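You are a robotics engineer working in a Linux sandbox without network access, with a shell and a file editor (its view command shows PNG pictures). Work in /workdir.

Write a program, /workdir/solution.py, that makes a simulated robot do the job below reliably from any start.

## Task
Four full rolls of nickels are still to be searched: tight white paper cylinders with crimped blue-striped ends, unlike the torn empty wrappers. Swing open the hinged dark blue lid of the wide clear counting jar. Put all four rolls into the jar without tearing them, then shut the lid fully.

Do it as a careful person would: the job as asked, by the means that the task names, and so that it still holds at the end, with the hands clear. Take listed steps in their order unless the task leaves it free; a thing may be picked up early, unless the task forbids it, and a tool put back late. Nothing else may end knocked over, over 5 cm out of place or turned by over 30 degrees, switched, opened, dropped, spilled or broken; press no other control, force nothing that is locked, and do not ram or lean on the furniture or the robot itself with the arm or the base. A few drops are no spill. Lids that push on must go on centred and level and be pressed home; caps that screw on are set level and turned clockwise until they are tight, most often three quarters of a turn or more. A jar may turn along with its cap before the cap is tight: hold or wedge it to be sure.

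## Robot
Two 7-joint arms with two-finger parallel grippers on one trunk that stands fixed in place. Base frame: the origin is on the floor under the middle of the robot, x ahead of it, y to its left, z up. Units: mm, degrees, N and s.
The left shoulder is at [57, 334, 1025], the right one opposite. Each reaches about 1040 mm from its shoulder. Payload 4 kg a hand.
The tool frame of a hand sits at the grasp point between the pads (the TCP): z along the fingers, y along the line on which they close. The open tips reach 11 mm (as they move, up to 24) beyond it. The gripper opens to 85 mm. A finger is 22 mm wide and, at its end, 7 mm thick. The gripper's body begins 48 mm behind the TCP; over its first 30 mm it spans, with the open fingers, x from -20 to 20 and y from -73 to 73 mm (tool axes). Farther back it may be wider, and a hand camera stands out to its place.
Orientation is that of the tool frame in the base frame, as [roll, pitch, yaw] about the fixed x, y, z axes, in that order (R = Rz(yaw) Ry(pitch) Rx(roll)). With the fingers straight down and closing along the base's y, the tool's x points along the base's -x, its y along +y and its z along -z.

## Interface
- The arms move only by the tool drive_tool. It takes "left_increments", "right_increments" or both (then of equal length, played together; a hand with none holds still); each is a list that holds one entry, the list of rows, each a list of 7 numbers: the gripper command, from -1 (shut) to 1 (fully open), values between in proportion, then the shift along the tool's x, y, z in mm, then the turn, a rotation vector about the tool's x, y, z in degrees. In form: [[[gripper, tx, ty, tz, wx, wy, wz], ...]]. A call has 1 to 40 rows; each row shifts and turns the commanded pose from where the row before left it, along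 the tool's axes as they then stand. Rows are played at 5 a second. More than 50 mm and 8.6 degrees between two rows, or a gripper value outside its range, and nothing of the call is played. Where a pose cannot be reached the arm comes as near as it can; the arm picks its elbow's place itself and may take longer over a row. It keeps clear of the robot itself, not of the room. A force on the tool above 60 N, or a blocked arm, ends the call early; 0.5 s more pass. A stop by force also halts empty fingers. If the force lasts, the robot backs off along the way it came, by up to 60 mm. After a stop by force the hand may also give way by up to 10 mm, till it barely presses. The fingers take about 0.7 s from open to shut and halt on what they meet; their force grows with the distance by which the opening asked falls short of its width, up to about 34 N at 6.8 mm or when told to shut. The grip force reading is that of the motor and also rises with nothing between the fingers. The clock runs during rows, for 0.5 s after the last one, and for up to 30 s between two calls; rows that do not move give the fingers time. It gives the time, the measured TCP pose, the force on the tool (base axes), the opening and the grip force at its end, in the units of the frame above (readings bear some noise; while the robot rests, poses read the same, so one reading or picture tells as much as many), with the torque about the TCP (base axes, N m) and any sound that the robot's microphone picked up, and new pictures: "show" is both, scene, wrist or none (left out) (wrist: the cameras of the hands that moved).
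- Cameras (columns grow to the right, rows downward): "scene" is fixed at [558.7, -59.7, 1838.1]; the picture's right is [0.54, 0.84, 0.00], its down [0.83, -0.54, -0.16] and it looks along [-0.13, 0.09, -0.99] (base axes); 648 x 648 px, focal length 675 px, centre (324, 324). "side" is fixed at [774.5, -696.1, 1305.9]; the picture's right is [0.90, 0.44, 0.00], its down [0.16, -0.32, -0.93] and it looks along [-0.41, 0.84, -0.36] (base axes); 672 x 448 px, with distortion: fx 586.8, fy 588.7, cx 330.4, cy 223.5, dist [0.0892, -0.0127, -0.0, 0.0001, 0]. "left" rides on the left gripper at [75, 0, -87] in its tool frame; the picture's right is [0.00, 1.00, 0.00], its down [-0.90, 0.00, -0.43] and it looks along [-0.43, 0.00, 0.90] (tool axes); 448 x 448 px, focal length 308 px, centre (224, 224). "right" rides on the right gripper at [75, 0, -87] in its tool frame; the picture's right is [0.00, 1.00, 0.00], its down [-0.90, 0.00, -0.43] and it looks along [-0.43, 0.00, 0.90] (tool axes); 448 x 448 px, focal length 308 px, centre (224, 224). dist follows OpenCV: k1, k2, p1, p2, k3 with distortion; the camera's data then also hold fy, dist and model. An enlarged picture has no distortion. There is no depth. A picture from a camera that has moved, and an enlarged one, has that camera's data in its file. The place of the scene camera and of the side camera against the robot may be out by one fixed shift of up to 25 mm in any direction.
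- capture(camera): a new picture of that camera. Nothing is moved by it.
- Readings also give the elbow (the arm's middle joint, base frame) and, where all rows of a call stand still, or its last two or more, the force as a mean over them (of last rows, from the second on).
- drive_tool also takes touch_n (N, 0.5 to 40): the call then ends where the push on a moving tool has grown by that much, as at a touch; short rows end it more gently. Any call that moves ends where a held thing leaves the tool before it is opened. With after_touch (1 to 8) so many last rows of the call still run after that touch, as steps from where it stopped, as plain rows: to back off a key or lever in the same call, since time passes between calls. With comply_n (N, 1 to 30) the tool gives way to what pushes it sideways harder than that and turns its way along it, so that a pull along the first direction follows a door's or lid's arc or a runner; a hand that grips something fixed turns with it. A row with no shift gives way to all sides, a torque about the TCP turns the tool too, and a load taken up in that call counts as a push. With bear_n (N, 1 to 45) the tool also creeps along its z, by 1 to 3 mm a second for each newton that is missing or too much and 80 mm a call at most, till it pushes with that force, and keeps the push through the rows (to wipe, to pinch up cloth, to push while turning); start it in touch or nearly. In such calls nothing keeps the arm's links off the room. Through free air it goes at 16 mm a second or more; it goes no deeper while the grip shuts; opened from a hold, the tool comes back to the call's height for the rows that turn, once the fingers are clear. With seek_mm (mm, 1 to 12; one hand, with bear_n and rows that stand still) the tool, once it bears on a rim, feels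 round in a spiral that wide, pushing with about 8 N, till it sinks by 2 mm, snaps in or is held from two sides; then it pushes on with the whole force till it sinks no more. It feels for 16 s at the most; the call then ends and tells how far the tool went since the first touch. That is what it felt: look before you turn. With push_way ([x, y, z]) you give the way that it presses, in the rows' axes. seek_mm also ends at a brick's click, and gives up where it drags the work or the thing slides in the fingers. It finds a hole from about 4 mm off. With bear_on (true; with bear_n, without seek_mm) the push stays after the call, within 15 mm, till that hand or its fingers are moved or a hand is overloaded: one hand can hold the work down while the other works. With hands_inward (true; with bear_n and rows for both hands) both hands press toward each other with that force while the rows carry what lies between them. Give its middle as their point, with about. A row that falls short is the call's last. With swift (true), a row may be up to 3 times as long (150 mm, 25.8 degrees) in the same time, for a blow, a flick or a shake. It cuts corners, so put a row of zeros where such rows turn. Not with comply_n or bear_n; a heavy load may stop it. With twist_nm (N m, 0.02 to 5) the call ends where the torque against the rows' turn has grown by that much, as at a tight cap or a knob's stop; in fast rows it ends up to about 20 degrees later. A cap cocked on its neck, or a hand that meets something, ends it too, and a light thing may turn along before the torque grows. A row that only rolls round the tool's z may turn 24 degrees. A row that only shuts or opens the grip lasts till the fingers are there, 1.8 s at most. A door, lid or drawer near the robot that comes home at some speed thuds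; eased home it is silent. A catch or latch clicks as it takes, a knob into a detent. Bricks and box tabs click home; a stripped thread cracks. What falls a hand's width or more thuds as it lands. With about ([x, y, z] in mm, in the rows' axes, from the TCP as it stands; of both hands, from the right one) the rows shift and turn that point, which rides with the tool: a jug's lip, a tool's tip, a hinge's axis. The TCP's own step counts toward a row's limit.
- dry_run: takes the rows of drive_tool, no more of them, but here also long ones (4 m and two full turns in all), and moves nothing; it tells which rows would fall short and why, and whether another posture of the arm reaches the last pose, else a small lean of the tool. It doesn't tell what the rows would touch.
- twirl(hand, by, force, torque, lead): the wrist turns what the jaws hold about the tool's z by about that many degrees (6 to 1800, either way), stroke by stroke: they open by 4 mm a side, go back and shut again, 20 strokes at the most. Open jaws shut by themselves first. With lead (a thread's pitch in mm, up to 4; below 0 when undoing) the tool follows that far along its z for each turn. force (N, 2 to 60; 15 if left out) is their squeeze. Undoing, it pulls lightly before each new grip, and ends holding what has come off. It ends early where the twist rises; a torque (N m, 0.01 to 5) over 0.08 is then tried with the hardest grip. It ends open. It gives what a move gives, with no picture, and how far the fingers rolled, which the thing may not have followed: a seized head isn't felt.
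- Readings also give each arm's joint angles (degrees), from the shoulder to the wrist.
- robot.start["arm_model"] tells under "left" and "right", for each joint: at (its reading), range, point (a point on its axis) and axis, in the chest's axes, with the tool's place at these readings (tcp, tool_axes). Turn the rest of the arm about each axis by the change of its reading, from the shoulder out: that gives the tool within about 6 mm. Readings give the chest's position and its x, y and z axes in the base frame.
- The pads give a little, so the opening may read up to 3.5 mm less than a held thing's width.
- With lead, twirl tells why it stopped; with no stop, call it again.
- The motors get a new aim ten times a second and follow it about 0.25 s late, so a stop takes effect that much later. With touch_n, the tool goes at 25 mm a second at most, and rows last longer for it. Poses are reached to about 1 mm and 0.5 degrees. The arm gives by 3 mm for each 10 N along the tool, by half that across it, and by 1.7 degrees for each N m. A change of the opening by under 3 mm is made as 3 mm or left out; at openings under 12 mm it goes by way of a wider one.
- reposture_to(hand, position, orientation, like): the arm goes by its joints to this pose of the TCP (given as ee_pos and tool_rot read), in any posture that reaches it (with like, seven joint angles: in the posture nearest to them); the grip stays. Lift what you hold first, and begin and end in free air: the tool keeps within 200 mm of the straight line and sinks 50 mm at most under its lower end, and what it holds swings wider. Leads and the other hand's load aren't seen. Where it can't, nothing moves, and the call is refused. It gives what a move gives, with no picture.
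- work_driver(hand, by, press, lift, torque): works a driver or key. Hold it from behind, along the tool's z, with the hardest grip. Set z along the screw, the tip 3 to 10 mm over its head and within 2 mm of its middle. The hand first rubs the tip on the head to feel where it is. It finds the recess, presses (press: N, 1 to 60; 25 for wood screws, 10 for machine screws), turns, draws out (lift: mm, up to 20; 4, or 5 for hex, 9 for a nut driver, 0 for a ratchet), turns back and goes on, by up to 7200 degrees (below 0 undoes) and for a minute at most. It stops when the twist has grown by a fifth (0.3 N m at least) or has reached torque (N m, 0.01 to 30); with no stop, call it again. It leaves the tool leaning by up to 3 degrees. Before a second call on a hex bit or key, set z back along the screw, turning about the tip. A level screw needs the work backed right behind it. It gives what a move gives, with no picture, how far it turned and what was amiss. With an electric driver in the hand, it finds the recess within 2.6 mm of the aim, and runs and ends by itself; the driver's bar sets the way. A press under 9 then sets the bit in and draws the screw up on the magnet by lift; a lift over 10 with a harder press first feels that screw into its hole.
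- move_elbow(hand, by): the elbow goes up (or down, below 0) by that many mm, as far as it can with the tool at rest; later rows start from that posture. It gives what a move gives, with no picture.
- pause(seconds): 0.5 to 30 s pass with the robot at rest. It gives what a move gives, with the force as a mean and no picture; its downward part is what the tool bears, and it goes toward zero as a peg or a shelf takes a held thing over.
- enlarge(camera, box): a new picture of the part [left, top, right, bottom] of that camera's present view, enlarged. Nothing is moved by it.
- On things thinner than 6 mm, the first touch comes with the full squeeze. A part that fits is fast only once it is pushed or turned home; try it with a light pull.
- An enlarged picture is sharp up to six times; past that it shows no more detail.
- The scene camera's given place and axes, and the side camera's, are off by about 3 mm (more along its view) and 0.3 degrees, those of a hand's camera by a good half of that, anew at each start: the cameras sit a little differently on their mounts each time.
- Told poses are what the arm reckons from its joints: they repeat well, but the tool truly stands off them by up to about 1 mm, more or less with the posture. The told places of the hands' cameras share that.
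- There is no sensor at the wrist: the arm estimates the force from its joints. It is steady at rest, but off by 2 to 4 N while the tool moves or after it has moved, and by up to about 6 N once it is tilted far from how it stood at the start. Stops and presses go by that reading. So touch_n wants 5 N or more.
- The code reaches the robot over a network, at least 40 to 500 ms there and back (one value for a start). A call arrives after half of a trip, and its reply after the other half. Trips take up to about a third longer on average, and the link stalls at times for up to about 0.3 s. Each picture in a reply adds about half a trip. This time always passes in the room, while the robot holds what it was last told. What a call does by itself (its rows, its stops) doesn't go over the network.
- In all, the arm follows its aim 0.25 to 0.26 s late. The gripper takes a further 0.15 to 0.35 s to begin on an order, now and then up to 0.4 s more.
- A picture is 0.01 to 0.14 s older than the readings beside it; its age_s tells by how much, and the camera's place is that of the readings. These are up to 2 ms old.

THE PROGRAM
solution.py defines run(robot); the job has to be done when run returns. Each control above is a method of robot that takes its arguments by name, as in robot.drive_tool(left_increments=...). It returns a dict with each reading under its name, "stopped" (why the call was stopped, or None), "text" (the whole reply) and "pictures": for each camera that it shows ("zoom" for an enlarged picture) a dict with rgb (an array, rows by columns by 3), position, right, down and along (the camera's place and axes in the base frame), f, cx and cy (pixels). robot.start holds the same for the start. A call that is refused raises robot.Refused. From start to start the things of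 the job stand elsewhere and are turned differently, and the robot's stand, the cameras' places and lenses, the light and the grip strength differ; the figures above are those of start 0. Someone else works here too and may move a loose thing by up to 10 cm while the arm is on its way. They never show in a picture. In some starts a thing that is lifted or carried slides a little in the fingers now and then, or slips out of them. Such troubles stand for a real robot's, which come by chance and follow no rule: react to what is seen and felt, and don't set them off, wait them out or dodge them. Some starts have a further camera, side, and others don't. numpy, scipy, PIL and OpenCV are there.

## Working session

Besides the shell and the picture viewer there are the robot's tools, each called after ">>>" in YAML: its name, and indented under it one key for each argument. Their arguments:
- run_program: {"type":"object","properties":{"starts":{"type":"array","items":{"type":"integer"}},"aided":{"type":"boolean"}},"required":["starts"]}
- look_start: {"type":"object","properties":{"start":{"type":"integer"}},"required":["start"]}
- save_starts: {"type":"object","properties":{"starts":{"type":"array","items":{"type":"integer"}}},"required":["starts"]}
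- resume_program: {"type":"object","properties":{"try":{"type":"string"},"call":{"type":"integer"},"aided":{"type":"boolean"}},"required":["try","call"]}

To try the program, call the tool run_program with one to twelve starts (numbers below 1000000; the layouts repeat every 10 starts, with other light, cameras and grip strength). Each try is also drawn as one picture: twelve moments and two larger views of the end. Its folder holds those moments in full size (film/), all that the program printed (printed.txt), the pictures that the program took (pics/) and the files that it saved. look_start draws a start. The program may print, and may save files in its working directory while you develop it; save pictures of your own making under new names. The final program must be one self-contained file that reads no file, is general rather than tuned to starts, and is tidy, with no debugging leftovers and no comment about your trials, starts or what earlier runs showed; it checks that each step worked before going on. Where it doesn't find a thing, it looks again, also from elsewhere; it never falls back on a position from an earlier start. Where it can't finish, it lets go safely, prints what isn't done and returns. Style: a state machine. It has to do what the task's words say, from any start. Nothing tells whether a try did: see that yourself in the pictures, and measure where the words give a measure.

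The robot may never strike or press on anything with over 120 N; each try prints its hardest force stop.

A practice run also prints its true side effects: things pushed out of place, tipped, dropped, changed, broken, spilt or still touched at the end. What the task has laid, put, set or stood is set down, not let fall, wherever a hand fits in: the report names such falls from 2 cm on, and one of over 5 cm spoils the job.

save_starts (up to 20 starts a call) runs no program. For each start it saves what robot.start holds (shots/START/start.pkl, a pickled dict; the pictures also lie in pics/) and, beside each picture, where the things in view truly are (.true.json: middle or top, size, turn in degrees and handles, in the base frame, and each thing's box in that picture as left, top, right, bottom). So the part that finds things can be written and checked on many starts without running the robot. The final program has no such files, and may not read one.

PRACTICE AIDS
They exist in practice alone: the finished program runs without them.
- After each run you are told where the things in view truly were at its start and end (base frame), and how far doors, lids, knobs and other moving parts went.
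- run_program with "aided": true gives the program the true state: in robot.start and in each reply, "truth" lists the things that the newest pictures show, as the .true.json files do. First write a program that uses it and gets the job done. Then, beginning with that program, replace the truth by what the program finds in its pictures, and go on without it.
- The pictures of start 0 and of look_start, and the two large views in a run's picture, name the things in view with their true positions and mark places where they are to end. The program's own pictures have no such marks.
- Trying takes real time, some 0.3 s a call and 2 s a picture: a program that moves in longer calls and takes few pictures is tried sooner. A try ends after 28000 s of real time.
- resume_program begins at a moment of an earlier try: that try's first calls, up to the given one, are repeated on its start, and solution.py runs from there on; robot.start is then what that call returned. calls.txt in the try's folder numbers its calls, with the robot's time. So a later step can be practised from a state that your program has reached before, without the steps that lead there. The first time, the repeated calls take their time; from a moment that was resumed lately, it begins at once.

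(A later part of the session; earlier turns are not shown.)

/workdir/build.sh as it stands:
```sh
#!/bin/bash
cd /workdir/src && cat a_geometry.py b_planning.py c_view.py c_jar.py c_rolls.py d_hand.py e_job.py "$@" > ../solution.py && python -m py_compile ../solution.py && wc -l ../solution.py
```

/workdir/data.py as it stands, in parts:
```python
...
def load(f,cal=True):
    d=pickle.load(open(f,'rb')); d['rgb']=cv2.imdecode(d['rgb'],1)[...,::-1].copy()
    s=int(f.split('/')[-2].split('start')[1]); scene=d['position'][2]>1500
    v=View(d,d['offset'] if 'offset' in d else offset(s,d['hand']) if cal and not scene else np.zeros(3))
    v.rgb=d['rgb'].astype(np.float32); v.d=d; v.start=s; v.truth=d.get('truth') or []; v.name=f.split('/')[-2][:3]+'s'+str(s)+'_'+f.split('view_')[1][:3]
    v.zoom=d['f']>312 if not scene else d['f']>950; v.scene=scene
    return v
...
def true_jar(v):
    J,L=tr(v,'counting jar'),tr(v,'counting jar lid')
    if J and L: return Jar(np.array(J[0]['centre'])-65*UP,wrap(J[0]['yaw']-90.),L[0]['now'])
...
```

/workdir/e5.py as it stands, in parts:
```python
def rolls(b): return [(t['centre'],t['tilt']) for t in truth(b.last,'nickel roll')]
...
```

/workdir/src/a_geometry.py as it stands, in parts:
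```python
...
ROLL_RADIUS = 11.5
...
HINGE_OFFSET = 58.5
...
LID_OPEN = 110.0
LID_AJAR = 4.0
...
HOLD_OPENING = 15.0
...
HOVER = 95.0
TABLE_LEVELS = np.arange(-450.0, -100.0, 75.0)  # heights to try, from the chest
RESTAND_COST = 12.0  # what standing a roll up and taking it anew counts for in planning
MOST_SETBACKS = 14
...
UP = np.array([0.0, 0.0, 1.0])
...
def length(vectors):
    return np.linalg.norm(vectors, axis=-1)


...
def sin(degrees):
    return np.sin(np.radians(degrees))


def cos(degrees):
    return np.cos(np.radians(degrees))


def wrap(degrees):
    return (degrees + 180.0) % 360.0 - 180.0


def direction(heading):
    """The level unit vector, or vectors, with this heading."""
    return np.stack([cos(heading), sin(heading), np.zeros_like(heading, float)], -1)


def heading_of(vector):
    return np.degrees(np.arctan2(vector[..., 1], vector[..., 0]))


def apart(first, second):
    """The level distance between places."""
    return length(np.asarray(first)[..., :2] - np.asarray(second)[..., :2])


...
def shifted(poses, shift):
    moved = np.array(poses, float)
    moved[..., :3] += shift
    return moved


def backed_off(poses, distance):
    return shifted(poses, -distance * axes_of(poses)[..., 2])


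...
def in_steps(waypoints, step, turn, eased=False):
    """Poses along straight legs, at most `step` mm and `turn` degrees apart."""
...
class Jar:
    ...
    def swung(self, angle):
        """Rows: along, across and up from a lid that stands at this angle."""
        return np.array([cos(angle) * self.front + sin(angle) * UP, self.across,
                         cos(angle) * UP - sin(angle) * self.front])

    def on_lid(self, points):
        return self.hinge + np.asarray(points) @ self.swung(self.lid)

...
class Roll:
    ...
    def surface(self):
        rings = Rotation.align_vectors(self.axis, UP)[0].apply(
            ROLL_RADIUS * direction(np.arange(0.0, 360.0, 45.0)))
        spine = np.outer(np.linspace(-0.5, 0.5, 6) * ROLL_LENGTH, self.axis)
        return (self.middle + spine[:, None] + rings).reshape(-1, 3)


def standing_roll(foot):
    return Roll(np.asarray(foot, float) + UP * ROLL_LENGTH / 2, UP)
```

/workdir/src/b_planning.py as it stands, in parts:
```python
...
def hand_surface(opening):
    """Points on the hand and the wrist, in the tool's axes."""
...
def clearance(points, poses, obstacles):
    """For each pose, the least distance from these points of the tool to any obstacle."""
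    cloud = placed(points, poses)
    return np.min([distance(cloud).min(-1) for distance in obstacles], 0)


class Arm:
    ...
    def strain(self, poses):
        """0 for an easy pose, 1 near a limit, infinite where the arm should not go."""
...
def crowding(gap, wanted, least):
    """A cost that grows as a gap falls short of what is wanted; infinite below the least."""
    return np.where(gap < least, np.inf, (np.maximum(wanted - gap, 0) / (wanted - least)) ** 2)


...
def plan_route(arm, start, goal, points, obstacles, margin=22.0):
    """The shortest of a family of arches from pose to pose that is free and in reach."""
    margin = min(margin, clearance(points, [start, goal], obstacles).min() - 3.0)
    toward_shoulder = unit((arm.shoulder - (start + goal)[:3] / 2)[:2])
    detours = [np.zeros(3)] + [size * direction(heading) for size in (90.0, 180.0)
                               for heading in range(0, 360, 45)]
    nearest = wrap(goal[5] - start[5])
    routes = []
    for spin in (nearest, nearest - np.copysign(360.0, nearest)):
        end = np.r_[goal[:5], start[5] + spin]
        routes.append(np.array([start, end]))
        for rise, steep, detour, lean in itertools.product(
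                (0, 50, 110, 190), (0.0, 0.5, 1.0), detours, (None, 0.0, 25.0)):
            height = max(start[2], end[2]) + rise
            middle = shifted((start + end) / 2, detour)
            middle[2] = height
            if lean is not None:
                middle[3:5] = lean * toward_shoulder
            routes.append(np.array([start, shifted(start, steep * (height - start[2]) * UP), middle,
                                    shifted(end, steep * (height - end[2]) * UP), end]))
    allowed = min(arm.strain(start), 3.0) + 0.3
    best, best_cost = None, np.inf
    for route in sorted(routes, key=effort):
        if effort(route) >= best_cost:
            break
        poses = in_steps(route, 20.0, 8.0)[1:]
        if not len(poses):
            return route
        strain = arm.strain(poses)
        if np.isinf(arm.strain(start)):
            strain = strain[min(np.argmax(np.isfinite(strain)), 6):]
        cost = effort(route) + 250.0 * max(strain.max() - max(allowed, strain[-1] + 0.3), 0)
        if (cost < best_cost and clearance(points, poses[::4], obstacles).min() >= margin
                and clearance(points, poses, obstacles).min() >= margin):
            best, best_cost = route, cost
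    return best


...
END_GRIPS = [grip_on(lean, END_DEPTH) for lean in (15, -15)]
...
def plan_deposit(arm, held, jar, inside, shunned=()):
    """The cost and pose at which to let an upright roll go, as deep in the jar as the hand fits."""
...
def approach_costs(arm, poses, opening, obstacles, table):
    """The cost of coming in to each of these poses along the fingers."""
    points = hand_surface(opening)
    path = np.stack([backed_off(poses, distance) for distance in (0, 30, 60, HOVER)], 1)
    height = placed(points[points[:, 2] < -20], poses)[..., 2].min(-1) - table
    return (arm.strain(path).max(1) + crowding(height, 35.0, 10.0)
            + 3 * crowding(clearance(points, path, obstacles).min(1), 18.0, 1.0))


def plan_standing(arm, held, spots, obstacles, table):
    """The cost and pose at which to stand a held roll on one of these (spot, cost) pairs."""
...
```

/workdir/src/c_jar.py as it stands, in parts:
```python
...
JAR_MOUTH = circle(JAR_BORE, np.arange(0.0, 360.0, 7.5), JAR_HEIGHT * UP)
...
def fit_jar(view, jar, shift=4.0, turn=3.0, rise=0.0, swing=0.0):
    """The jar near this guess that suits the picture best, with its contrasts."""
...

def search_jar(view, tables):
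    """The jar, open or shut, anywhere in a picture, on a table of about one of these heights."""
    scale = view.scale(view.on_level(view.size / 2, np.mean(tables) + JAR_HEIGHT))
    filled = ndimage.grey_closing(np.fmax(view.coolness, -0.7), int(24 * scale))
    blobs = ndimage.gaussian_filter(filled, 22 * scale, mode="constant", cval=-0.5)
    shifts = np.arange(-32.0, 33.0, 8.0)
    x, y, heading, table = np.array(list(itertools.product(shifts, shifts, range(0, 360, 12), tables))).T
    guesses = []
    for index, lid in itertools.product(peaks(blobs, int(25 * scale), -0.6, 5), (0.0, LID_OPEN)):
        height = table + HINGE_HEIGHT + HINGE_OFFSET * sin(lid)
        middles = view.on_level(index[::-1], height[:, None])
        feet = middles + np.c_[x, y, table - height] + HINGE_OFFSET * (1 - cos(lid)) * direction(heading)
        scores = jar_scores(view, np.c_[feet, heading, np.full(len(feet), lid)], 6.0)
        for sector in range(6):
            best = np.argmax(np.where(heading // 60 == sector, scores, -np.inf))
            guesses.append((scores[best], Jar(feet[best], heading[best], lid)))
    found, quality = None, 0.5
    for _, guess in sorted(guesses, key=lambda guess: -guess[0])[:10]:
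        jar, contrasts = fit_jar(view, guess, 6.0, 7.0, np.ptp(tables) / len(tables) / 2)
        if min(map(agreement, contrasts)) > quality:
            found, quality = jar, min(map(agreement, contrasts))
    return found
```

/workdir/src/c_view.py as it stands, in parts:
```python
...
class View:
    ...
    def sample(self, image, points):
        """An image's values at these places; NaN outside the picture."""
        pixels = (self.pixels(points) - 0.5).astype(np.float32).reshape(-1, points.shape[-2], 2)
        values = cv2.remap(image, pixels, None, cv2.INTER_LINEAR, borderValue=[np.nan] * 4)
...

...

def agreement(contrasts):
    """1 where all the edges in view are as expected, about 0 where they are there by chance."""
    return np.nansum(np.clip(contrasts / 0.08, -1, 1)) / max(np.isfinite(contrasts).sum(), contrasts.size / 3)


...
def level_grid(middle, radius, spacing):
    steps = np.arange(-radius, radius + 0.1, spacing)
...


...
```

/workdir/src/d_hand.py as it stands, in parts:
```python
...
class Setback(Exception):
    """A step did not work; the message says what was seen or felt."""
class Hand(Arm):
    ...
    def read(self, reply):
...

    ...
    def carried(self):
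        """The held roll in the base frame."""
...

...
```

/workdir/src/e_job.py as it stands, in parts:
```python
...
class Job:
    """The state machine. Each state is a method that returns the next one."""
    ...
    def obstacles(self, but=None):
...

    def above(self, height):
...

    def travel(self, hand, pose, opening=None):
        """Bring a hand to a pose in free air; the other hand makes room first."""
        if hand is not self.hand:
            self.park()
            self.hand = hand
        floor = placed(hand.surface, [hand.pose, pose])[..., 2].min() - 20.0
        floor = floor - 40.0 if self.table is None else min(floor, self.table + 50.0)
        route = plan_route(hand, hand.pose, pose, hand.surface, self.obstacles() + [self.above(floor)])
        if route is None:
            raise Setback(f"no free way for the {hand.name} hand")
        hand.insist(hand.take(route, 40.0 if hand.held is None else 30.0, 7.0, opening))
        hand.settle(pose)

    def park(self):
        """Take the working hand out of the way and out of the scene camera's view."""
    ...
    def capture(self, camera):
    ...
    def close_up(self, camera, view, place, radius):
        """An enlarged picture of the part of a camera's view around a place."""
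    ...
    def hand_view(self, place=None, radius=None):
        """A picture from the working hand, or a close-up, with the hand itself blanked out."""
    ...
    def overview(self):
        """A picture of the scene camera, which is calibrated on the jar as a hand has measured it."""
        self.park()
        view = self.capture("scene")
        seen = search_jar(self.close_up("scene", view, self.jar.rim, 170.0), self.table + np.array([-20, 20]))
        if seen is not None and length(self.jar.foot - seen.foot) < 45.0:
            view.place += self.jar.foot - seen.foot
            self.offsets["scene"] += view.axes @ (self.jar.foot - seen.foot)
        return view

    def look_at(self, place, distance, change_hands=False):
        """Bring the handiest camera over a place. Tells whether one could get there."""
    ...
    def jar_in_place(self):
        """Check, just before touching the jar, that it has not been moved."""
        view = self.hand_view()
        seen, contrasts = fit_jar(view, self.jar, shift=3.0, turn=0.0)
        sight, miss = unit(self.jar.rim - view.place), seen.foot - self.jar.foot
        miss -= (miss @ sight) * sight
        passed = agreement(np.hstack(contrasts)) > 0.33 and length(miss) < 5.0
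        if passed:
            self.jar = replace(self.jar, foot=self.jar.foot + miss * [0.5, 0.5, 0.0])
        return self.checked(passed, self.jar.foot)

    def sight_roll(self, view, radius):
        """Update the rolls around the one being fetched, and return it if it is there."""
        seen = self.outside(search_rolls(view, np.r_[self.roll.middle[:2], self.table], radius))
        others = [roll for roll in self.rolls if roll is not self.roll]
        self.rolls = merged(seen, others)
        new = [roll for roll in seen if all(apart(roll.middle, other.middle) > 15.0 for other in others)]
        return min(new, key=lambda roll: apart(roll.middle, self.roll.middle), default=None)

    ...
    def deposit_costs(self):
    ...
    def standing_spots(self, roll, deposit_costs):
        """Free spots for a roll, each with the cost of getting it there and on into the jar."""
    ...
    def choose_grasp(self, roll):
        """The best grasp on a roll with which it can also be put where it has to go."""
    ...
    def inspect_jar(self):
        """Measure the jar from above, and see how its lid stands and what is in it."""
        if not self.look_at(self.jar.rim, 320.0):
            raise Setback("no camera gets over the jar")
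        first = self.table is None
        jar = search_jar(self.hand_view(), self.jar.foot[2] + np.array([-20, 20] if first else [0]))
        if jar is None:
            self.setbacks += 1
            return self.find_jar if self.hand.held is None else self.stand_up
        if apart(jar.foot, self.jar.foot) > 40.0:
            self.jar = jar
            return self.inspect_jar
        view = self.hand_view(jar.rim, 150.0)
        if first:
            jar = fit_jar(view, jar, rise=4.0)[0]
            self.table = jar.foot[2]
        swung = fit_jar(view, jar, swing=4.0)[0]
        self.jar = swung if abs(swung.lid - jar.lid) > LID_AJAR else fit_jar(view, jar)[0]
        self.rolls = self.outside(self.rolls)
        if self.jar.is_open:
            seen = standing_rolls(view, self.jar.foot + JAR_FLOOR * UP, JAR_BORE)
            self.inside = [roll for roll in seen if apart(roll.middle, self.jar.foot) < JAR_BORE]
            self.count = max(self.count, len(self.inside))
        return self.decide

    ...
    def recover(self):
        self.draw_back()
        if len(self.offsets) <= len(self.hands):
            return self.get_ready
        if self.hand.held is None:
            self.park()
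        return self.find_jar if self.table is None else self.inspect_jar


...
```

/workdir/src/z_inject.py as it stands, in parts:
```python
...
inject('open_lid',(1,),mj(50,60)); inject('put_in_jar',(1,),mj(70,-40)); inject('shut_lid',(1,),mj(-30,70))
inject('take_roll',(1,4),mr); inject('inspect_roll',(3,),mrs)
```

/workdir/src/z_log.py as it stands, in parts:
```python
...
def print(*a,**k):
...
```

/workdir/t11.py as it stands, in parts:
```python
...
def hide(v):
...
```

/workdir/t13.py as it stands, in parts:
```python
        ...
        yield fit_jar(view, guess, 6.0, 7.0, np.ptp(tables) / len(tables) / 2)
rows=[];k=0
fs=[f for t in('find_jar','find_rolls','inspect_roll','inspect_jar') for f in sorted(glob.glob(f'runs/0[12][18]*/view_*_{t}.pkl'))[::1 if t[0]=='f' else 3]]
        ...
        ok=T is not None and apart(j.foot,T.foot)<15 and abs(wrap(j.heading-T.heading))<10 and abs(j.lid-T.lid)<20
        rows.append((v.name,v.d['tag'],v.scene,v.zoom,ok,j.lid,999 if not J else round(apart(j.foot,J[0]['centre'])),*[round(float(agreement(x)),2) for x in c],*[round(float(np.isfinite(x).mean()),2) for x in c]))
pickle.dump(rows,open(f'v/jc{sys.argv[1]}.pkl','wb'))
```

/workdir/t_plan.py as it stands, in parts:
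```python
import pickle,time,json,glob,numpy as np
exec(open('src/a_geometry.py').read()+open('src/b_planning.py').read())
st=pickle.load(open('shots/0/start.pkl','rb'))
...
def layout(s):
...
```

```bash
cd /workdir; grep -A40 "INJECT shut_lid" runs/021_start47/log.txt | cut -c1-150; grep -A14 "INJECT shut_lid" runs/021_start43/log.txt | cut -c1-150
python - <<'E'
s=open('/workdir/t13.py').read()
s=s.replace("*[round(float(np.isfinite(x).mean()),2) for x in c]))","*[round(float(np.isfinite(x).mean()),2) for x in c],[x[0] for x in c],v.sample(v.coolness,j.on_lid(np.c_[HINGE_OFFSET+45*cos(A),45*sin(A),0*A+3]))))").replace("rows=[];k=0","rows=[];k=0;A=np.arange(0,360,15.)")
open('/workdir/t13.py','w').write(s)
E
(OMP_NUM_THREADS=1 timeout 570 python t13.py 0 & OMP_NUM_THREADS=1 timeout 570 python t13.py 1; wait)
```

```text
   INJECT shut_lid
> shut_lid 262 491 r
   CHECK failed [449.6 -16.5 759.9] 
> inspect_jar 266 504 l
   jar [449.6 -16.5 759.9] 24.6 110.0 in 4 4 err [-57.4  52.5  -0.1] tilt 0 []
> find_jar 268 506 l
   cpu 11
> inspect_jar 301 575 l
   jar [799.3 -54.6 759.9] 130.6 0.0 in 4 4 err [292.3  14.4  -0.1] tilt 0 []
> find_jar 303 578 l
> inspect_jar 318 609 l
   jar [516.7 -18.7 759.9] 137.8 0.0 in 4 4 err [ 9.7 50.3 -0.1] tilt 0 [0, 0]
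> find_jar 320 613 l
> inspect_jar 337 647 l
   jar [801.5 -78.2 759.9] 52.8 0.0 in 4 4 err [294.5  -9.2  -0.1] tilt 0 []
> inspect_jar 340 651 l
   jar [801.5 -78.2 759.9] 52.8 0.0 in 4 4 err [294.5  -9.2  -0.1] tilt 0 []
> find_jar 343 657 l
   cpu 12
> inspect_jar 375 725 l
   jar [853.  -53.4 759.9] 135.0 0.0 in 4 4 err [346.   15.6  -0.1] tilt 0 []
> find_jar 379 736 r
> inspect_jar 382 743 r
   jar [505.9 -67.8 759.9] 24.6 110.0 in 4 4 err [-1.1  1.2 -0.1] tilt 0 [0, 0, 0, 0]
> shut_lid 387 750 r
> inspect_jar 399 787 l
   jar [505.6 -69.3 759.9] 24.9 0.0 in 4 4 err [-1.4 -0.3 -0.1] tilt 0 [0, 0, 0, 0]
> withdraw 403 790 l
Done: all four rolls are in the jar and its lid is shut.
   INJECT shut_lid
> shut_lid 261 505 l
   CHECK failed [473.6 -51.7 759.6] 
> inspect_jar 265 518 r
   jar [473.6 -51.7 759.6] 275.8 110.0 in 4 4 err [65.6 35.3 -0.4] tilt 0 []
> find_jar 268 522 r
> inspect_jar 277 541 r
   jar [406.7 -87.9 759.6] 276.0 110.0 in 4 4 err [-1.3 -0.9 -0.4] tilt 0 [179, 0, 0, 0]
> shut_lid 282 546 r
> inspect_jar 293 576 r
   jar [406.2 -87.9 759.6] 276.5 0.0 in 4 4 err [-1.8 -0.9 -0.4] tilt 0 [179, 0, 0, 0]
> withdraw 298 580 r
Done: all four rolls are in the jar and its lid is shut.
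```

```bash
cd /workdir; cat > t13b.py <<'E'
import pickle,numpy as np,warnings
warnings.simplefilter('ignore')
np.set_printoptions(suppress=True,precision=2,linewidth=200)
R=pickle.load(open('v/jc0.pkl','rb'))+pickle.load(open('v/jc1.pkl','rb'))
def feats(r):
    o,d=r[11]; inner=r[12]
    ev=lambda c:np.arcsinh(np.nan_to_num(c)/.06).sum()/max(np.isfinite(c).sum(),c.size*.6)
    ag=lambda c,n:np.nansum(np.clip(c/n,-1,1))/max(np.isfinite(c).sum(),c.size*.55)
    return np.array([r[7],r[8],r[9],ev(o),ev(d),np.nanmedian(o),np.nanpercentile(o,25),np.nanmedian(inner),np.nanpercentile(inner,15),ag(o,.2)])
T=lambda r:r[4] or (r[2] and r[6]<30 and r[7]>.9 and r[8]>.8)
best={}
for r in R:
    if T(r) and (r[0] not in best or feats(r)[3]+.6*feats(r)[4]>feats(best[r[0]])[3]+.6*feats(best[r[0]])[4]): best[r[0]]=r
P=[r for r in best.values() if r[9]>.5]; N=[r for r in R if not T(r) and r[6]>170]
FP=np.array([feats(r) for r in P]); FN=np.array([feats(r) for r in N]); FN=np.nan_to_num(FN,nan=-1)
print('agO agD fin evO evD medO q25O medIn q15In ag.2'); print(len(P),len(N))
print(np.nanpercentile(FP,[0,1,5,50],axis=0)); print(np.nanpercentile(FN,[100,99.5,98,50],axis=0))
for name,q in (('ev',lambda F:F[:,3]+.6*F[:,4]),('ag',lambda F:F[:,0]+.5*F[:,1])):
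    print(name)
    for i in np.argsort(q(FP))[:7]: print(' P',P[i][:4],P[i][5],FP[i],q(FP)[i].round(2))
    for i in np.argsort(-q(FN))[:7]: print(' N',N[i][:4],N[i][5],FN[i],q(FN)[i].round(2))
E
python t13b.py
```

```text
agO agD fin evO evD medO q25O medIn q15In ag.2
232 1034
[[ 0.72  0.12  0.52  1.41  0.31  0.12  0.04 -0.11 -0.33  0.63]
 [ 0.79  0.28  0.54  1.46  0.55  0.14  0.06 -0.06 -0.15  0.64]
 [ 0.85  0.44  0.57  1.7   1.22  0.18  0.1  -0.01 -0.06  0.71]
 [ 1.    0.99  1.    2.65  2.55  0.45  0.33  0.09  0.06  0.99]]
[[ 0.85  1.    1.    2.05  2.18  0.6   0.15  0.17  0.09  0.76]
 [ 0.79  0.81  1.    1.95  1.81  0.5   0.1   0.09 -0.03  0.69]
 [ 0.74  0.63  1.    1.76  1.34  0.36  0.05 -0.   -0.1   0.62]
 [ 0.38  0.26  1.    0.82  0.53  0.03  0.   -0.3  -0.51  0.28]]
ev
 P ('021s43_274', 'find_jar', np.False_, False) 110.0 [ 0.82  0.31  1.    1.51  0.51  0.15  0.06 -0.02 -0.15  0.64] 1.82
 P ('021s44_070', 'inspect_jar', np.False_, False) 110.0 [1.   0.43 0.54 1.51 0.98 0.16 0.13 0.02 0.   0.76] 2.09
 P ('018s35_195', 'find_rolls', np.True_, False) 110.0 [0.82 0.33 1.   1.83 0.69 0.27 0.13 0.19 0.12 0.77] 2.24
 P ('021s47_362', 'find_jar', np.False_, False) 110.0 [ 0.86  0.13  1.    2.17  0.35  0.27  0.18 -0.1  -0.14  0.85] 2.38
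 P ('021s47_288', 'find_jar', np.False_, False) 110.0 [ 0.88  0.12  1.    2.21  0.31  0.29  0.18 -0.11 -0.15  0.85] 2.4
 P ('021s43_070', 'inspect_jar', np.False_, False) 110.0 [1.   0.69 0.52 1.76 1.37 0.24 0.17 0.04 0.02 0.86] 2.58
 P ('021s44_319', 'inspect_jar', np.False_, False) 110.0 [1.   0.51 0.87 1.87 1.21 0.18 0.17 0.04 0.01 0.89] 2.6
 N ('018s38_007', 'find_jar', np.True_, False) 110.0 [ 0.79  0.35  1.    1.93  0.75  0.21  0.07 -0.01 -0.03  0.7 ] 2.38
 N ('018s38_007', 'find_jar', np.True_, False) 110.0 [ 0.72  0.35  1.    1.95  0.69  0.4   0.02 -0.   -0.02  0.67] 2.36
 N ('018s38_014', 'find_rolls', np.True_, False) 110.0 [ 0.81  0.38  0.85  1.91  0.69  0.24  0.12 -0.   -0.79  0.76] 2.32
 N ('018s33_017', 'find_rolls', np.True_, True) 110.0 [ 0.56  0.44  1.    1.79  0.87  0.08  0.01 -0.07 -1.36  0.51] 2.31
 N ('021s44_086', 'find_jar', np.True_, False) 110.0 [ 0.79  0.28  0.57  2.    0.5   0.37  0.15 -0.05 -0.07  0.76] 2.31
 N ('021s44_007', 'find_jar', np.True_, False) 110.0 [ 0.76  0.31  0.65  1.94  0.58  0.31  0.04 -0.06 -0.07  0.7 ] 2.29
 N ('018s33_017', 'find_rolls', np.True_, True) 110.0 [ 0.56  0.31  1.    1.93  0.57  0.37  0.   -0.05 -1.36  0.53] 2.27
ag
 P ('021s47_362', 'find_jar', np.False_, False) 110.0 [ 0.86  0.13  1.    2.17  0.35  0.27  0.18 -0.1  -0.14  0.85] 0.92
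 P ('021s47_288', 'find_jar', np.False_, False) 110.0 [ 0.88  0.12  1.    2.21  0.31  0.29  0.18 -0.11 -0.15  0.85] 0.94
 P ('021s43_274', 'find_jar', np.False_, False) 110.0 [ 0.82  0.31  1.    1.51  0.51  0.15  0.06 -0.02 -0.15  0.64] 0.98
 P ('018s35_195', 'find_rolls', np.True_, False) 110.0 [0.82 0.33 1.   1.83 0.69 0.27 0.13 0.19 0.12 0.77] 0.98
 P ('018s35_196', 'find_rolls', np.True_, True) 110.0 [0.92 0.3  1.   2.67 0.8  0.5  0.45 0.18 0.12 0.94] 1.07
 P ('021s43_049', 'inspect_roll', np.False_, False) 110.0 [ 0.93  0.38  0.67  2.37  1.04  0.38  0.25 -0.06 -0.3   0.9 ] 1.12
 P ('021s47_352', 'find_jar', np.False_, False) 110.0 [0.99 0.28 1.   3.12 0.93 0.72 0.54 0.09 0.05 0.98] 1.13
 N ('018s35_195', 'find_rolls', np.True_, False) 110.0 [ 0.75  0.6   0.41  1.    1.14  0.09  0.04 -0.14 -0.28  0.44] 1.05
 N ('021s44_070', 'inspect_jar', np.False_, False) 0.0 [ 0.66  0.69  0.37  0.73  1.51  0.11  0.02 -0.2  -0.85  0.35] 1.0
 N ('018s38_014', 'find_rolls', np.True_, False) 110.0 [ 0.81  0.38  0.85  1.91  0.69  0.24  0.12 -0.   -0.79  0.76] 1.0
 N ('018s26_222', 'inspect_jar', np.False_, False) 110.0 [ 0.77  0.42  0.43  1.47  0.9   0.39  0.05 -0.01 -0.61  0.56] 0.98
 N ('018s20_007', 'find_jar', np.True_, False) 110.0 [ 0.8   0.36  1.    1.84  0.63  0.29  0.06 -0.02 -0.04  0.69] 0.98
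 N ('018s20_015', 'find_rolls', np.True_, False) 110.0 [ 0.79  0.37  0.98  1.79  0.54  0.23  0.08 -0.02 -0.04  0.67] 0.98
 N ('018s38_007', 'find_jar', np.True_, False) 110.0 [ 0.79  0.35  1.    1.93  0.75  0.21  0.07 -0.01 -0.03  0.7 ] 0.97
```

```bash
cd /workdir; python - <<'E'
def sub(f,a,b):
    s=open(f).read(); assert s.count(a)==1,(f,a,s.count(a)); open(f,'w').write(s.replace(a,b))
C='src/c_jar.py'
sub(C,'''def search_jar(view, tables):
    """The jar, open or shut, anywhere in a picture, on a table of about one of these heights."""
''','''def search_jar(view, tables, near=None):
    """The jar, open or shut, on a table of about one of these heights: anywhere, or near a place."""
''')
sub(C,'''            guesses.append((scores[best], Jar(feet[best], heading[best], lid)))
    found, quality = None, 0.5
    for _, guess in sorted(guesses, key=lambda guess: -guess[0])[:10]:
        jar, contrasts = fit_jar(view, guess, 6.0, 7.0, np.ptp(tables) / len(tables) / 2)
        if min(map(agreement, contrasts)) > quality:
            found, quality = jar, min(map(agreement, contrasts))
    return found
''','''            if near is None or apart(feet[best], near) < 160.0:
                guesses.append((scores[best], Jar(feet[best], heading[best], lid)))
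    found, best_quality = None, 1.08
    for _, guess in sorted(guesses, key=lambda guess: -guess[0])[:10]:
        jar, (outline, details) = fit_jar(view, guess, 6.0, 7.0, np.ptp(tables) / len(tables) / 2)
        quality = agreement(outline, 0.5) + agreement(details, 0.5) / 2
        if quality > best_quality:
            found, best_quality = jar, quality
    return found
''')
sub('src/c_view.py','''def agreement(contrasts):
    """1 where all the edges in view are as expected, about 0 where they are there by chance."""
    return np.nansum(np.clip(contrasts / 0.08, -1, 1)) / max(np.isfinite(contrasts).sum(), contrasts.size / 3)
''','''def agreement(contrasts, share):
    """1 where this share of the edges is in view and they are all as expected, about 0 by chance."""
    in_view = max(np.isfinite(contrasts).sum(), share * contrasts.size)
    return np.nansum(np.clip(contrasts / 0.08, -1, 1)) / in_view
''')
J='src/e_job.py'
sub(J,"agreement(np.hstack(contrasts)) > 0.33","agreement(np.hstack(contrasts), 0.35) > 0.33")
sub(J,'''        seen = search_jar(self.close_up("scene", view, self.jar.rim, 170.0), self.table + np.array([-20, 20]))
''','''        seen = search_jar(self.close_up("scene", view, self.jar.rim, 170.0),
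                          self.table + HEIGHT_DOUBT, self.jar.foot)
''')
sub('src/a_geometry.py','''RESTAND_COST = 12.0 ''','''HEIGHT_DOUBT = np.array([-20.0, 20.0])  # heights to try, from one that another camera gave
RESTAND_COST = 12.0 ''')
sub(J,'''    def sight_roll(self, view, radius):
''','''    def sight_jar(self):
        """Look for the jar around its last place: from over its mouth, then from high over its lid."""
        tables = self.jar.foot[2] + HEIGHT_DOUBT if self.table is None else [self.table]
        for place, distance in ((self.jar.rim, 320.0), (self.jar.on_lid((HINGE_OFFSET, 0, 0)), 390.0)):
            if self.look_at(place, distance):
                jar = search_jar(self.hand_view(), tables, self.jar.foot)
                if jar is not None:
                    return jar
        return None

    def sight_roll(self, view, radius):
''')
sub(J,'''        if not self.look_at(self.jar.rim, 320.0):
            raise Setback("no camera gets over the jar")
        first = self.table is None
        jar = search_jar(self.hand_view(), self.jar.foot[2] + np.array([-20, 20] if first else [0]))
        if jar is None:
            self.setbacks += 1
            return self.find_jar if self.hand.held is None else self.stand_up
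''','''        jar = self.sight_jar()
        if jar is None:
            self.setbacks += 1
            return self.find_jar
''')
sub(J,'''        if first:
            jar = fit_jar(view, jar, rise=4.0)[0]''','''        if self.table is None:
            jar = fit_jar(view, jar, rise=4.0)[0]''')
sub(J,"self.jar = swung if abs(swung.lid - jar.lid) > LID_AJAR else fit_jar(view, jar)[0]","self.jar = swung if LID_AJAR < swung.lid < LID_OPEN - LID_AJAR else fit_jar(view, jar)[0]")
sub(J,'''        self.park()
        jar = search_jar(self.capture("scene"), tables)
''','''        if self.hand.held is None:
            self.park()
        jar = search_jar(self.capture("scene"), tables)
''')
sub(J,".min() - 20.0\n        floor",".min() - 25.0\n        floor")
B='src/b_planning.py'
sub(B,'''    """The shortest of a family of arches from pose to pose that is free and in reach."""
    margin = min(margin, clearance(points, [start, goal], obstacles).min() - 3.0)
''','''    """The shortest of a family of arches from pose to pose that is free and in reach.

    Where an end is closer to something than the margin, the route should draw away from it.
    """
    ends = np.array([start, goal])
    end_gaps = clearance(points, ends, obstacles) - 3.0
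    least = min(margin, *end_gaps)
''')
sub(B,'''        poses = in_steps(route, 20.0, 8.0)[1:]
''','''        poses = in_steps(route, 12.0, 5.0)[1:]
''')
sub(B,"strain = strain[min(np.argmax(np.isfinite(strain)), 6):]","strain = strain[min(np.argmax(np.isfinite(strain)), 10):]")
sub(B,'''        if (cost < best_cost and clearance(points, poses[::4], obstacles).min() >= margin
                and clearance(points, poses, obstacles).min() >= margin):
            best, best_cost = route, cost
''','''        if cost < best_cost and clearance(points, poses[::6], obstacles).min() >= least:
            gaps = clearance(points, poses, obstacles)
            wanted = (end_gaps + 0.15 * length(poses[:, None, :3] - ends[:, :3])).min(1).clip(max=margin)
            cost += 40.0 * max((wanted - gaps).max(), 0)
            if cost < best_cost and gaps.min() >= least:
                best, best_cost = route, cost
''')
sub(B,'''    """The cost of coming in to each of these poses along the fingers."""
    points = hand_surface(opening)
    path = np.stack([backed_off(poses, distance) for distance in (0, 30, 60, HOVER)], 1)
''','''    """The cost of passing to and from each of these poses, along the fingers and straight up."""
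    points = hand_surface(opening)
    path = np.stack([backed_off(poses, distance) for distance in (0, 20, 40, 65, HOVER)]
                    + [shifted(poses, 25.0 * UP)], 1)
''')
sub(B,"+ 3 * crowding(clearance(points, path, obstacles).min(1), 18.0, 1.0))","+ 4 * crowding(clearance(points, path, obstacles).min(1), 18.0, 1.0))")
E
./build.sh z_log.py z_inject.py
cat > t14.py <<'E'
exec(open('t11.py').read().split("if __name__")[0])
k=0;n=0;bad=0
fs=[f for t in('find_jar','find_rolls','inspect_jar') for f in sorted(glob.glob(f'runs/0[12][158]*/view_*_{t}.pkl'))[::1 if t[0]=='f' else 2]]
for f in fs:
    k+=1
    if k%2!=int(sys.argv[1]): continue
    v=load(f); tag=v.d['tag']
    if v.zoom and not v.scene or (tag=='find_rolls' and (v.zoom or not v.scene)): continue
    if not v.scene: hide(v)
    T=true_jar(v)
    j=search_jar(v,1025+TABLE_LEVELS if v.d['call']==7 else np.array([740.,780.]) if v.scene or v.d['call']<11 else [760.],T.foot+[60,60,0] if T and tag=='inspect_jar' else None)
    n+=1
    if j is None:
        if T is not None and (tag!='find_jar' or v.scene): print('miss',v.name,tag,v.scene)
    elif T is None: print('found w/o truth',v.name,tag,j.foot,round(j.heading),j.lid)
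    elif apart(j.foot,T.foot)>(30 if v.scene else 8) or abs(wrap(j.heading-T.heading))>8 or abs(j.lid-T.lid)>10: print('WRONG',v.name,tag,j,T)
print(n)
E
(OMP_NUM_THREADS=1 timeout 570 python t14.py 0 & OMP_NUM_THREADS=1 timeout 570 python t14.py 1; wait)
```

```text
1588 ../solution.py
miss 015s20_088 find_rolls True
miss 015s20_100 find_rolls True
miss 021s47_068 inspect_jar False
miss 021s47_340 inspect_jar False
198
miss 021s44_086 find_jar True
miss 018s35_195 find_rolls True
miss 021s44_084 inspect_jar False
miss 021s47_303 inspect_jar False
miss 021s47_379 inspect_jar False
202
```

```bash
cd /workdir; cat > t15.py <<'E'
import sys
src=''.join(open('src/'+f).read() for f in 'a_geometry.py b_planning.py c_view.py c_jar.py c_rolls.py d_hand.py e_job.py'.split())
exec(open('t_plan.py').read().split("for a in arms: print")[0]); exec(src)
exec('def layout'+open('t_plan.py').read().split('def layout')[1].split('if __name__')[0])
np.set_printoptions(suppress=True,precision=1,linewidth=200)
class R: start=st
rng=np.random.default_rng(int(sys.argv[1])); res=[]
for k in range(int(sys.argv[2])):
    s=rng.integers(10); jar,rolls=layout(s); jar.lid=110.
    job=Job(R); job.jar=jar; job.table=760.
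    for h in job.hands: h.pose=h.rest.copy()
    corners=np.vstack([jar.foot+JAR_MOUTH[0]]+[r.surface() for r in rolls]); sides=ConvexHull(corners[:,:2]).equations
    g=level_grid(jar.foot,600.,20.).reshape(-1,3); g=g[(g[:,:2]@sides[:,:2].T+sides[:,2]).max(1)<-ROLL_RADIUS]
    job.spots=list(g[g[:,0]<rolls[0].middle[0]-50])
    while True:
        stands=rng.random()<.25
        c=jar.foot+rng.uniform(66,150)*direction(rng.uniform(0,360))
        roll=standing_roll(c) if stands else Roll(c+ROLL_RADIUS*UP,direction(rng.uniform(0,180)))
        if jar.distance(roll.surface()).min()>0 and c[0]>350: break
    job.rolls=[roll]; t=time.time(); gap=jar.distance(roll.surface()).min(); ang=wrap(heading_of(c-jar.foot)-jar.heading)
    try:
        g=job.choose_grasp(roll); ok=round(g.cost,1)
        h=g.arm; h.held=g.held; h.opening=HOLD_OPENING; h.width=23; h.pose=shifted(g.pose,25*UP); job.hand=h; job.rolls=[]
        if g.held in END_GRIPS and plan_deposit(h,g.held,jar,[])[1] is not None: goal=shifted(plan_deposit(h,g.held,jar,[])[1],130*UP)
        else: goal=shifted(plan_standing(h,g.held,[(a,min(b,50)) for a,b in job.standing_spots(h.carried(),job.deposit_costs())],job.obstacles(),760.)[1],40*UP)
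        t=time.time(); r=plan_route(h,h.pose,goal,h.surface,job.obstacles()+[job.above(760.)]); 
        if r is None: ok='noroute'
    except Setback as e: ok=None
    print(s,'S' if stands else 'L','gap',round(gap),'ang',round(ang),'rel',None if stands else round(abs(wrap(2*(heading_of(roll.axis)-heading_of(c-jar.foot))))/2),ok,round(time.time()-t,1),flush=True)
E
(OMP_NUM_THREADS=1 timeout 500 python t15.py 0 70 > v/mc0.txt & OMP_NUM_THREADS=1 timeout 500 python t15.py 1 70 > v/mc1.txt; wait); cat v/mc?.txt | wc -l; cat v/mc?.txt | awk '$9=="None"||$9=="noroute"' | sort -k4 -n; cat v/mc?.txt | awk '{print $NF}' | sort -n | tail -3
```

```text
140
5 L gap 1 ang -88 rel 69 None 0.6
8 L gap 1 ang 166 rel 37 None 0.9
3 L gap 5 ang -155 rel 86 None 0.7
4 L gap 9 ang 105 rel 75 None 0.8
2 L gap 10 ang -125 rel 45 noroute 1.3
7 L gap 10 ang 111 rel 78 None 0.7
9 L gap 12 ang -164 rel 28 None 0.6
0 L gap 13 ang 114 rel 74 noroute 1.3
8 L gap 14 ang 111 rel 66 noroute 1.3
7 L gap 15 ang -32 rel 37 None 0.7
8 L gap 16 ang -160 rel 28 noroute 1.3
8 L gap 17 ang -152 rel 11 noroute 1.3
9 L gap 17 ang -150 rel 37 None 0.6
5 L gap 19 ang 148 rel 2 noroute 1.3
1 S gap 21 ang 167 rel None noroute 1.3
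8 L gap 21 ang 180 rel 15 noroute 1.3
1 L gap 22 ang 145 rel 83 None 0.8
1 L gap 23 ang 142 rel 24 noroute 1.3
5 L gap 25 ang 136 rel 19 noroute 1.3
2 L gap 34 ang -135 rel 61 noroute 1.3
9 L gap 35 ang 173 rel 45 noroute 1.2
9 L gap 36 ang 166 rel 62 noroute 1.2
9 S gap 52 ang 156 rel None noroute 1.3
6 S gap 53 ang -178 rel None noroute 1.3
4 L gap 55 ang -165 rel 82 None 0.8
0 S gap 65 ang 177 rel None noroute 1.3
9 L gap 68 ang 152 rel 69 noroute 1.2
3 S gap 83 ang 172 rel None noroute 1.3
1.3
1.3
1.5
```

```bash
cd /workdir; python - <<'E'
def sub(f,a,b):
    s=open(f).read(); assert s.count(a)==1,(f,a,s.count(a)); open(f,'w').write(s.replace(a,b))
B='src/b_planning.py'
sub(B,'''        for rise, steep, detour, lean in itertools.product(
                (0, 50, 110, 190), (0.0, 0.5, 1.0), detours, (None, 0.0, 25.0)):
            height = max(start[2], end[2]) + rise
            middle = shifted((start + end) / 2, detour)
            middle[2] = height
            if lean is not None:
                middle[3:5] = lean * toward_shoulder
            routes.append(np.array([start, shifted(start, steep * (height - start[2]) * UP), middle,
                                    shifted(end, steep * (height - end[2]) * UP), end]))
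''','''        for first, rise, steep, detour, lean in itertools.product(
                (start, backed_off(start, HOVER)), (0, 50, 110, 190), (0.0, 0.5, 1.0),
                detours, (None, 0.0, 25.0)):
            height = max(first[2], end[2]) + rise
            middle = shifted((first + end) / 2, detour)
            middle[2] = height
            if lean is not None:
                middle[3:5] = lean * toward_shoulder
            routes.append(np.array([start, first, shifted(first, steep * (height - first[2]) * UP), middle,
                                    shifted(end, steep * (height - end[2]) * UP), end]))
''')
E
(OMP_NUM_THREADS=1 timeout 500 python t15.py 0 70 > v/mc0.txt & OMP_NUM_THREADS=1 timeout 500 python t15.py 1 70 > v/mc1.txt; wait); cat v/mc?.txt | wc -l; cat v/mc?.txt | awk '$9=="None"||$9=="noroute"' | sort -k4 -n; cat v/mc?.txt | awk '{print $NF}' | sort -n | tail -3
```

```text
140
5 L gap 1 ang -88 rel 69 None 0.8
8 L gap 1 ang 166 rel 37 None 1.0
3 L gap 5 ang -155 rel 86 None 0.7
4 L gap 9 ang 105 rel 75 None 1.0
7 L gap 10 ang 111 rel 78 None 0.9
9 L gap 12 ang -164 rel 28 None 0.7
7 L gap 15 ang -32 rel 37 None 0.8
9 L gap 17 ang -150 rel 37 None 0.6
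1 L gap 22 ang 145 rel 83 None 0.9
4 L gap 55 ang -165 rel 82 None 1.0
2.8
3.0
3.1
```

```bash
cd /workdir; sed -i "s/; inject('inspect_roll',(3,),mrs)//" src/z_inject.py; ./build.sh z_log.py z_inject.py
```

```text
1589 ../solution.py
```

>>> run_program:
  starts: [44,47,48,49]
  aided: true

```text
start 44: the program ran to its end; ended at 590 s after 295 calls; force stops 0; side effects: none; picture: runs/022_start44/film.png
truly, at the start (base frame, mm): counting jar lid middle [454.0, -236.0, 897.0], turned to -0.0 degrees (shut 0.0, open 110.0); nickel roll middle [660.0, -19.0, 774.0], turned -90.0 degrees; counting jar middle [455.0, -235.0, 825.0], turned -33.0 degrees; nickel roll middle [665.0, 91.0, 774.0], turned -90.0 degrees; nickel roll middle [530.0, -20.0, 800.0], turned -90.0 degrees; nickel roll middle [530.0, 100.0, 800.0], turned -90.0 degrees; jar reset button middle [471.0, -210.0, 904.0], slid to -0.0 (shut 0.0, open 2.0); crimped wrapper end middle [530.0, 100.0, 833.0], turned -90.0 degrees; crimped wrapper end middle [530.0, -20.0, 833.0], turned -90.0 degrees
truly, at the end (base frame, mm): counting jar lid middle [455.0, -236.0, 897.0], turned to -0.0 degrees (shut 0.0, open 110.0); nickel roll middle [450.0, -212.0, 804.0], turned -28.0 degrees; counting jar middle [455.0, -235.0, 825.0], turned -34.0 degrees; nickel roll middle [432.0, -241.0, 804.0], turned -105.0 degrees; nickel roll middle [460.0, -259.0, 804.0], turned 43.0 degrees; nickel roll middle [478.0, -230.0, 804.0], turned -43.0 degrees; right coin feeler middle [465.0, -241.0, 895.0], slid to -0.0 (shut 0.0, open 5.0); left coin feeler middle [446.0, -228.0, 895.0], slid to -0.0 (shut 0.0, open 5.0); jar reset button middle [472.0, -210.0, 904.0], slid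 to -0.0 (shut 0.0, open 2.0); crimped wrapper end middle [460.0, -259.0, 837.0], turned 43.0 degrees; crimped wrapper end middle [432.0, -241.0, 837.0], turned -104.0 degrees; crimped wrapper end middle [478.0, -230.0, 837.0], turned -43.0 degrees
truly, parts that move: counting jar lid turns from 0 (shut) to 110 (open) degrees: -0 at the start, -0 to 110 on the way, -0 at the end; jar reset button slides from 0 (shut) to 2 (open) mm: -0 at the start, -0 to -0 on the way, -0 at the end; left coin feeler slides from 0 (shut) to 5 (open) mm: -0 at the start, -0 to -0 on the way, -0 at the end; right coin feeler slides from 0 (shut) to 5 (open) mm: -0 at the start, -0 to -0 on the way, -0 at the end
Done: all four rolls are in the jar and its lid is shut.

start 47: the program ran to its end; ended at 502 s after 262 calls; force stops 0; side effects: none; picture: runs/022_start47/film.png
truly, at the start (base frame, mm): counting jar lid middle [508.0, -67.0, 897.0], turned to -0.0 degrees (shut 0.0, open 110.0); nickel roll middle [710.0, 31.0, 774.0], turned -90.0 degrees; counting jar middle [507.0, -67.0, 825.0], turned 118.0 degrees; nickel roll middle [715.0, 141.0, 774.0], turned -90.0 degrees; nickel roll middle [580.0, 30.0, 800.0], turned -90.0 degrees; nickel roll middle [580.0, 150.0, 800.0], turned -90.0 degrees; jar reset button middle [480.0, -81.0, 904.0], slid to -0.0 (shut 0.0, open 2.0); crimped wrapper end middle [580.0, 150.0, 833.0], turned -90.0 degrees; crimped wrapper end middle [580.0, 30.0, 833.0], turned -90.0 degrees
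truly, at the end (base frame, mm): counting jar lid middle [507.0, -67.0, 897.0], turned to -0.0 degrees (shut 0.0, open 110.0); nickel roll middle [485.0, -61.0, 804.0], turned -91.0 degrees; counting jar middle [506.0, -68.0, 825.0], turned 117.0 degrees; nickel roll middle [498.0, -88.0, 804.0], turned 44.0 degrees; nickel roll middle [528.0, -76.0, 804.0], turned -45.0 degrees; nickel roll middle [512.0, -46.0, 804.0], turned -30.0 degrees
truly, parts that move: counting jar lid turns from 0 (shut) to 110 (open) degrees: -0 at the start, -0 to 110 on the way, -0 at the end; jar reset button slides from 0 (shut) to 2 (open) mm: -0 at the start, -0 to -0 on the way, -0 at the end; right coin feeler slides from 0 (shut) to 5 (open) mm: -0 at the start, -0 to -0 on the way, -0 at the end; left coin feeler slides from 0 (shut) to 5 (open) mm: -0 at the start, -0 to -0 on the way, -0 at the end
take_roll: the roll slipped out of the right hand
Done: all four rolls are in the jar and its lid is shut.

start 48: the program ran to its end; ended at 524 s after 230 calls; force stops 0; side effects: none; picture: runs/022_start48/film.png
truly, at the start (base frame, mm): counting jar lid middle [536.0, -217.0, 897.0], turned to -0.0 degrees (shut 0.0, open 110.0); nickel roll middle [660.0, 31.0, 774.0], turned -90.0 degrees; counting jar middle [536.0, -218.0, 825.0], turned 173.0 degrees; nickel roll middle [665.0, 141.0, 774.0], turned -90.0 degrees; nickel roll middle [530.0, 30.0, 800.0], turned -90.0 degrees; nickel roll middle [530.0, 150.0, 800.0], turned -90.0 degrees; jar reset button middle [533.0, -248.0, 904.0], slid to -0.0 (shut 0.0, open 2.0); crimped wrapper end middle [530.0, 150.0, 833.0], turned -90.0 degrees; crimped wrapper end middle [530.0, 30.0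, 833.0], turned -90.0 degrees
truly, at the end (base frame, mm): counting jar lid middle [536.0, -217.0, 897.0], turned to -0.0 degrees (shut 0.0, open 110.0); nickel roll middle [518.0, -234.0, 804.0], turned -30.0 degrees; counting jar middle [536.0, -218.0, 825.0], turned 173.0 degrees; nickel roll middle [551.0, -239.0, 804.0], turned 30.0 degrees; nickel roll middle [554.0, -204.0, 804.0], turned -45.0 degrees; nickel roll middle [522.0, -200.0, 804.0], turned -13.0 degrees; jar reset button middle [533.0, -248.0, 904.0], slid to -0.0 (shut 0.0, open 2.0); right coin feeler middle [525.0, -217.0, 895.0], slid to -0.0 (shut 0.0, open 5.0); left coin feeler middle [548.0, -220.0, 895.0], slid to -0.0 (shut 0.0, open 5.0)
truly, parts that move: counting jar lid turns from 0 (shut) to 110 (open) degrees: -0 at the start, -0 to 110 on the way, -0 at the end; jar reset button slides from 0 (shut) to 2 (open) mm: -0 at the start, -0 to -0 on the way, -0 at the end; right coin feeler slides from 0 (shut) to 5 (open) mm: -0 at the start, -0 to -0 on the way, -0 at the end; left coin feeler slides from 0 (shut) to 5 (open) mm: -0 at the start, -0 to -0 on the way, -0 at the end
Done: all four rolls are in the jar and its lid is shut.

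start 49: the program ran to its end; ended at 443 s after 232 calls; force stops 0; side effects: none; picture: runs/022_start49/film.png
truly, at the start (base frame, mm): counting jar lid middle [487.0, -18.0, 897.0], turned to -0.0 degrees (shut 0.0, open 110.0); nickel roll middle [660.0, 81.0, 774.0], turned -90.0 degrees; counting jar middle [488.0, -19.0, 825.0], turned -146.0 degrees; nickel roll middle [665.0, 191.0, 774.0], turned -90.0 degrees; nickel roll middle [530.0, 80.0, 800.0], turned -90.0 degrees; nickel roll middle [530.0, 200.0, 800.0], turned -90.0 degrees; jar reset button middle [505.0, -44.0, 904.0], slid to -0.0 (shut 0.0, open 2.0); crimped wrapper end middle [530.0, 80.0, 833.0], turned -90.0 degrees; crimped wrapper end middle [530.0, 200.0, 833.0], turned -90.0 degrees; nickel middle [680.0, -190.0, 765.0], turned -90.0 degrees; nickel middle [680.0, -217.0, 765.0], turned -40.0 degrees; nickel middle [680.0, -244.0, 765.0], turned 10.0 degrees; coin tray middle [695.0, -220.0, 773.0], turned -90.0 degrees
truly, at the end (base frame, mm): counting jar lid middle [487.0, -19.0, 897.0], turned to -0.0 degrees (shut 0.0, open 110.0); nickel roll middle [512.0, -25.0, 804.0], turned -47.0 degrees; counting jar middle [488.0, -20.0, 825.0], turned -146.0 degrees; nickel roll middle [486.0, -42.0, 804.0], turned 0.0 degrees; nickel roll middle [494.0, 2.0, 804.0], turned -73.0 degrees; nickel roll middle [471.0, -17.0, 804.0], turned 15.0 degrees
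truly, parts that move: counting jar lid turns from 0 (shut) to 110 (open) degrees: -0 at the start, -0 to 110 on the way, -0 at the end; jar reset button slides from 0 (shut) to 2 (open) mm: -0 at the start, -0 to -0 on the way, -0 at the end; right coin feeler slides from 0 (shut) to 5 (open) mm: -0 at the start, -0 to -0 on the way, -0 at the end; left coin feeler slides from 0 (shut) to 5 (open) mm: -0 at the start, -0 to -0 on the way, -0 at the end
Done: all four rolls are in the jar and its lid is shut.
```

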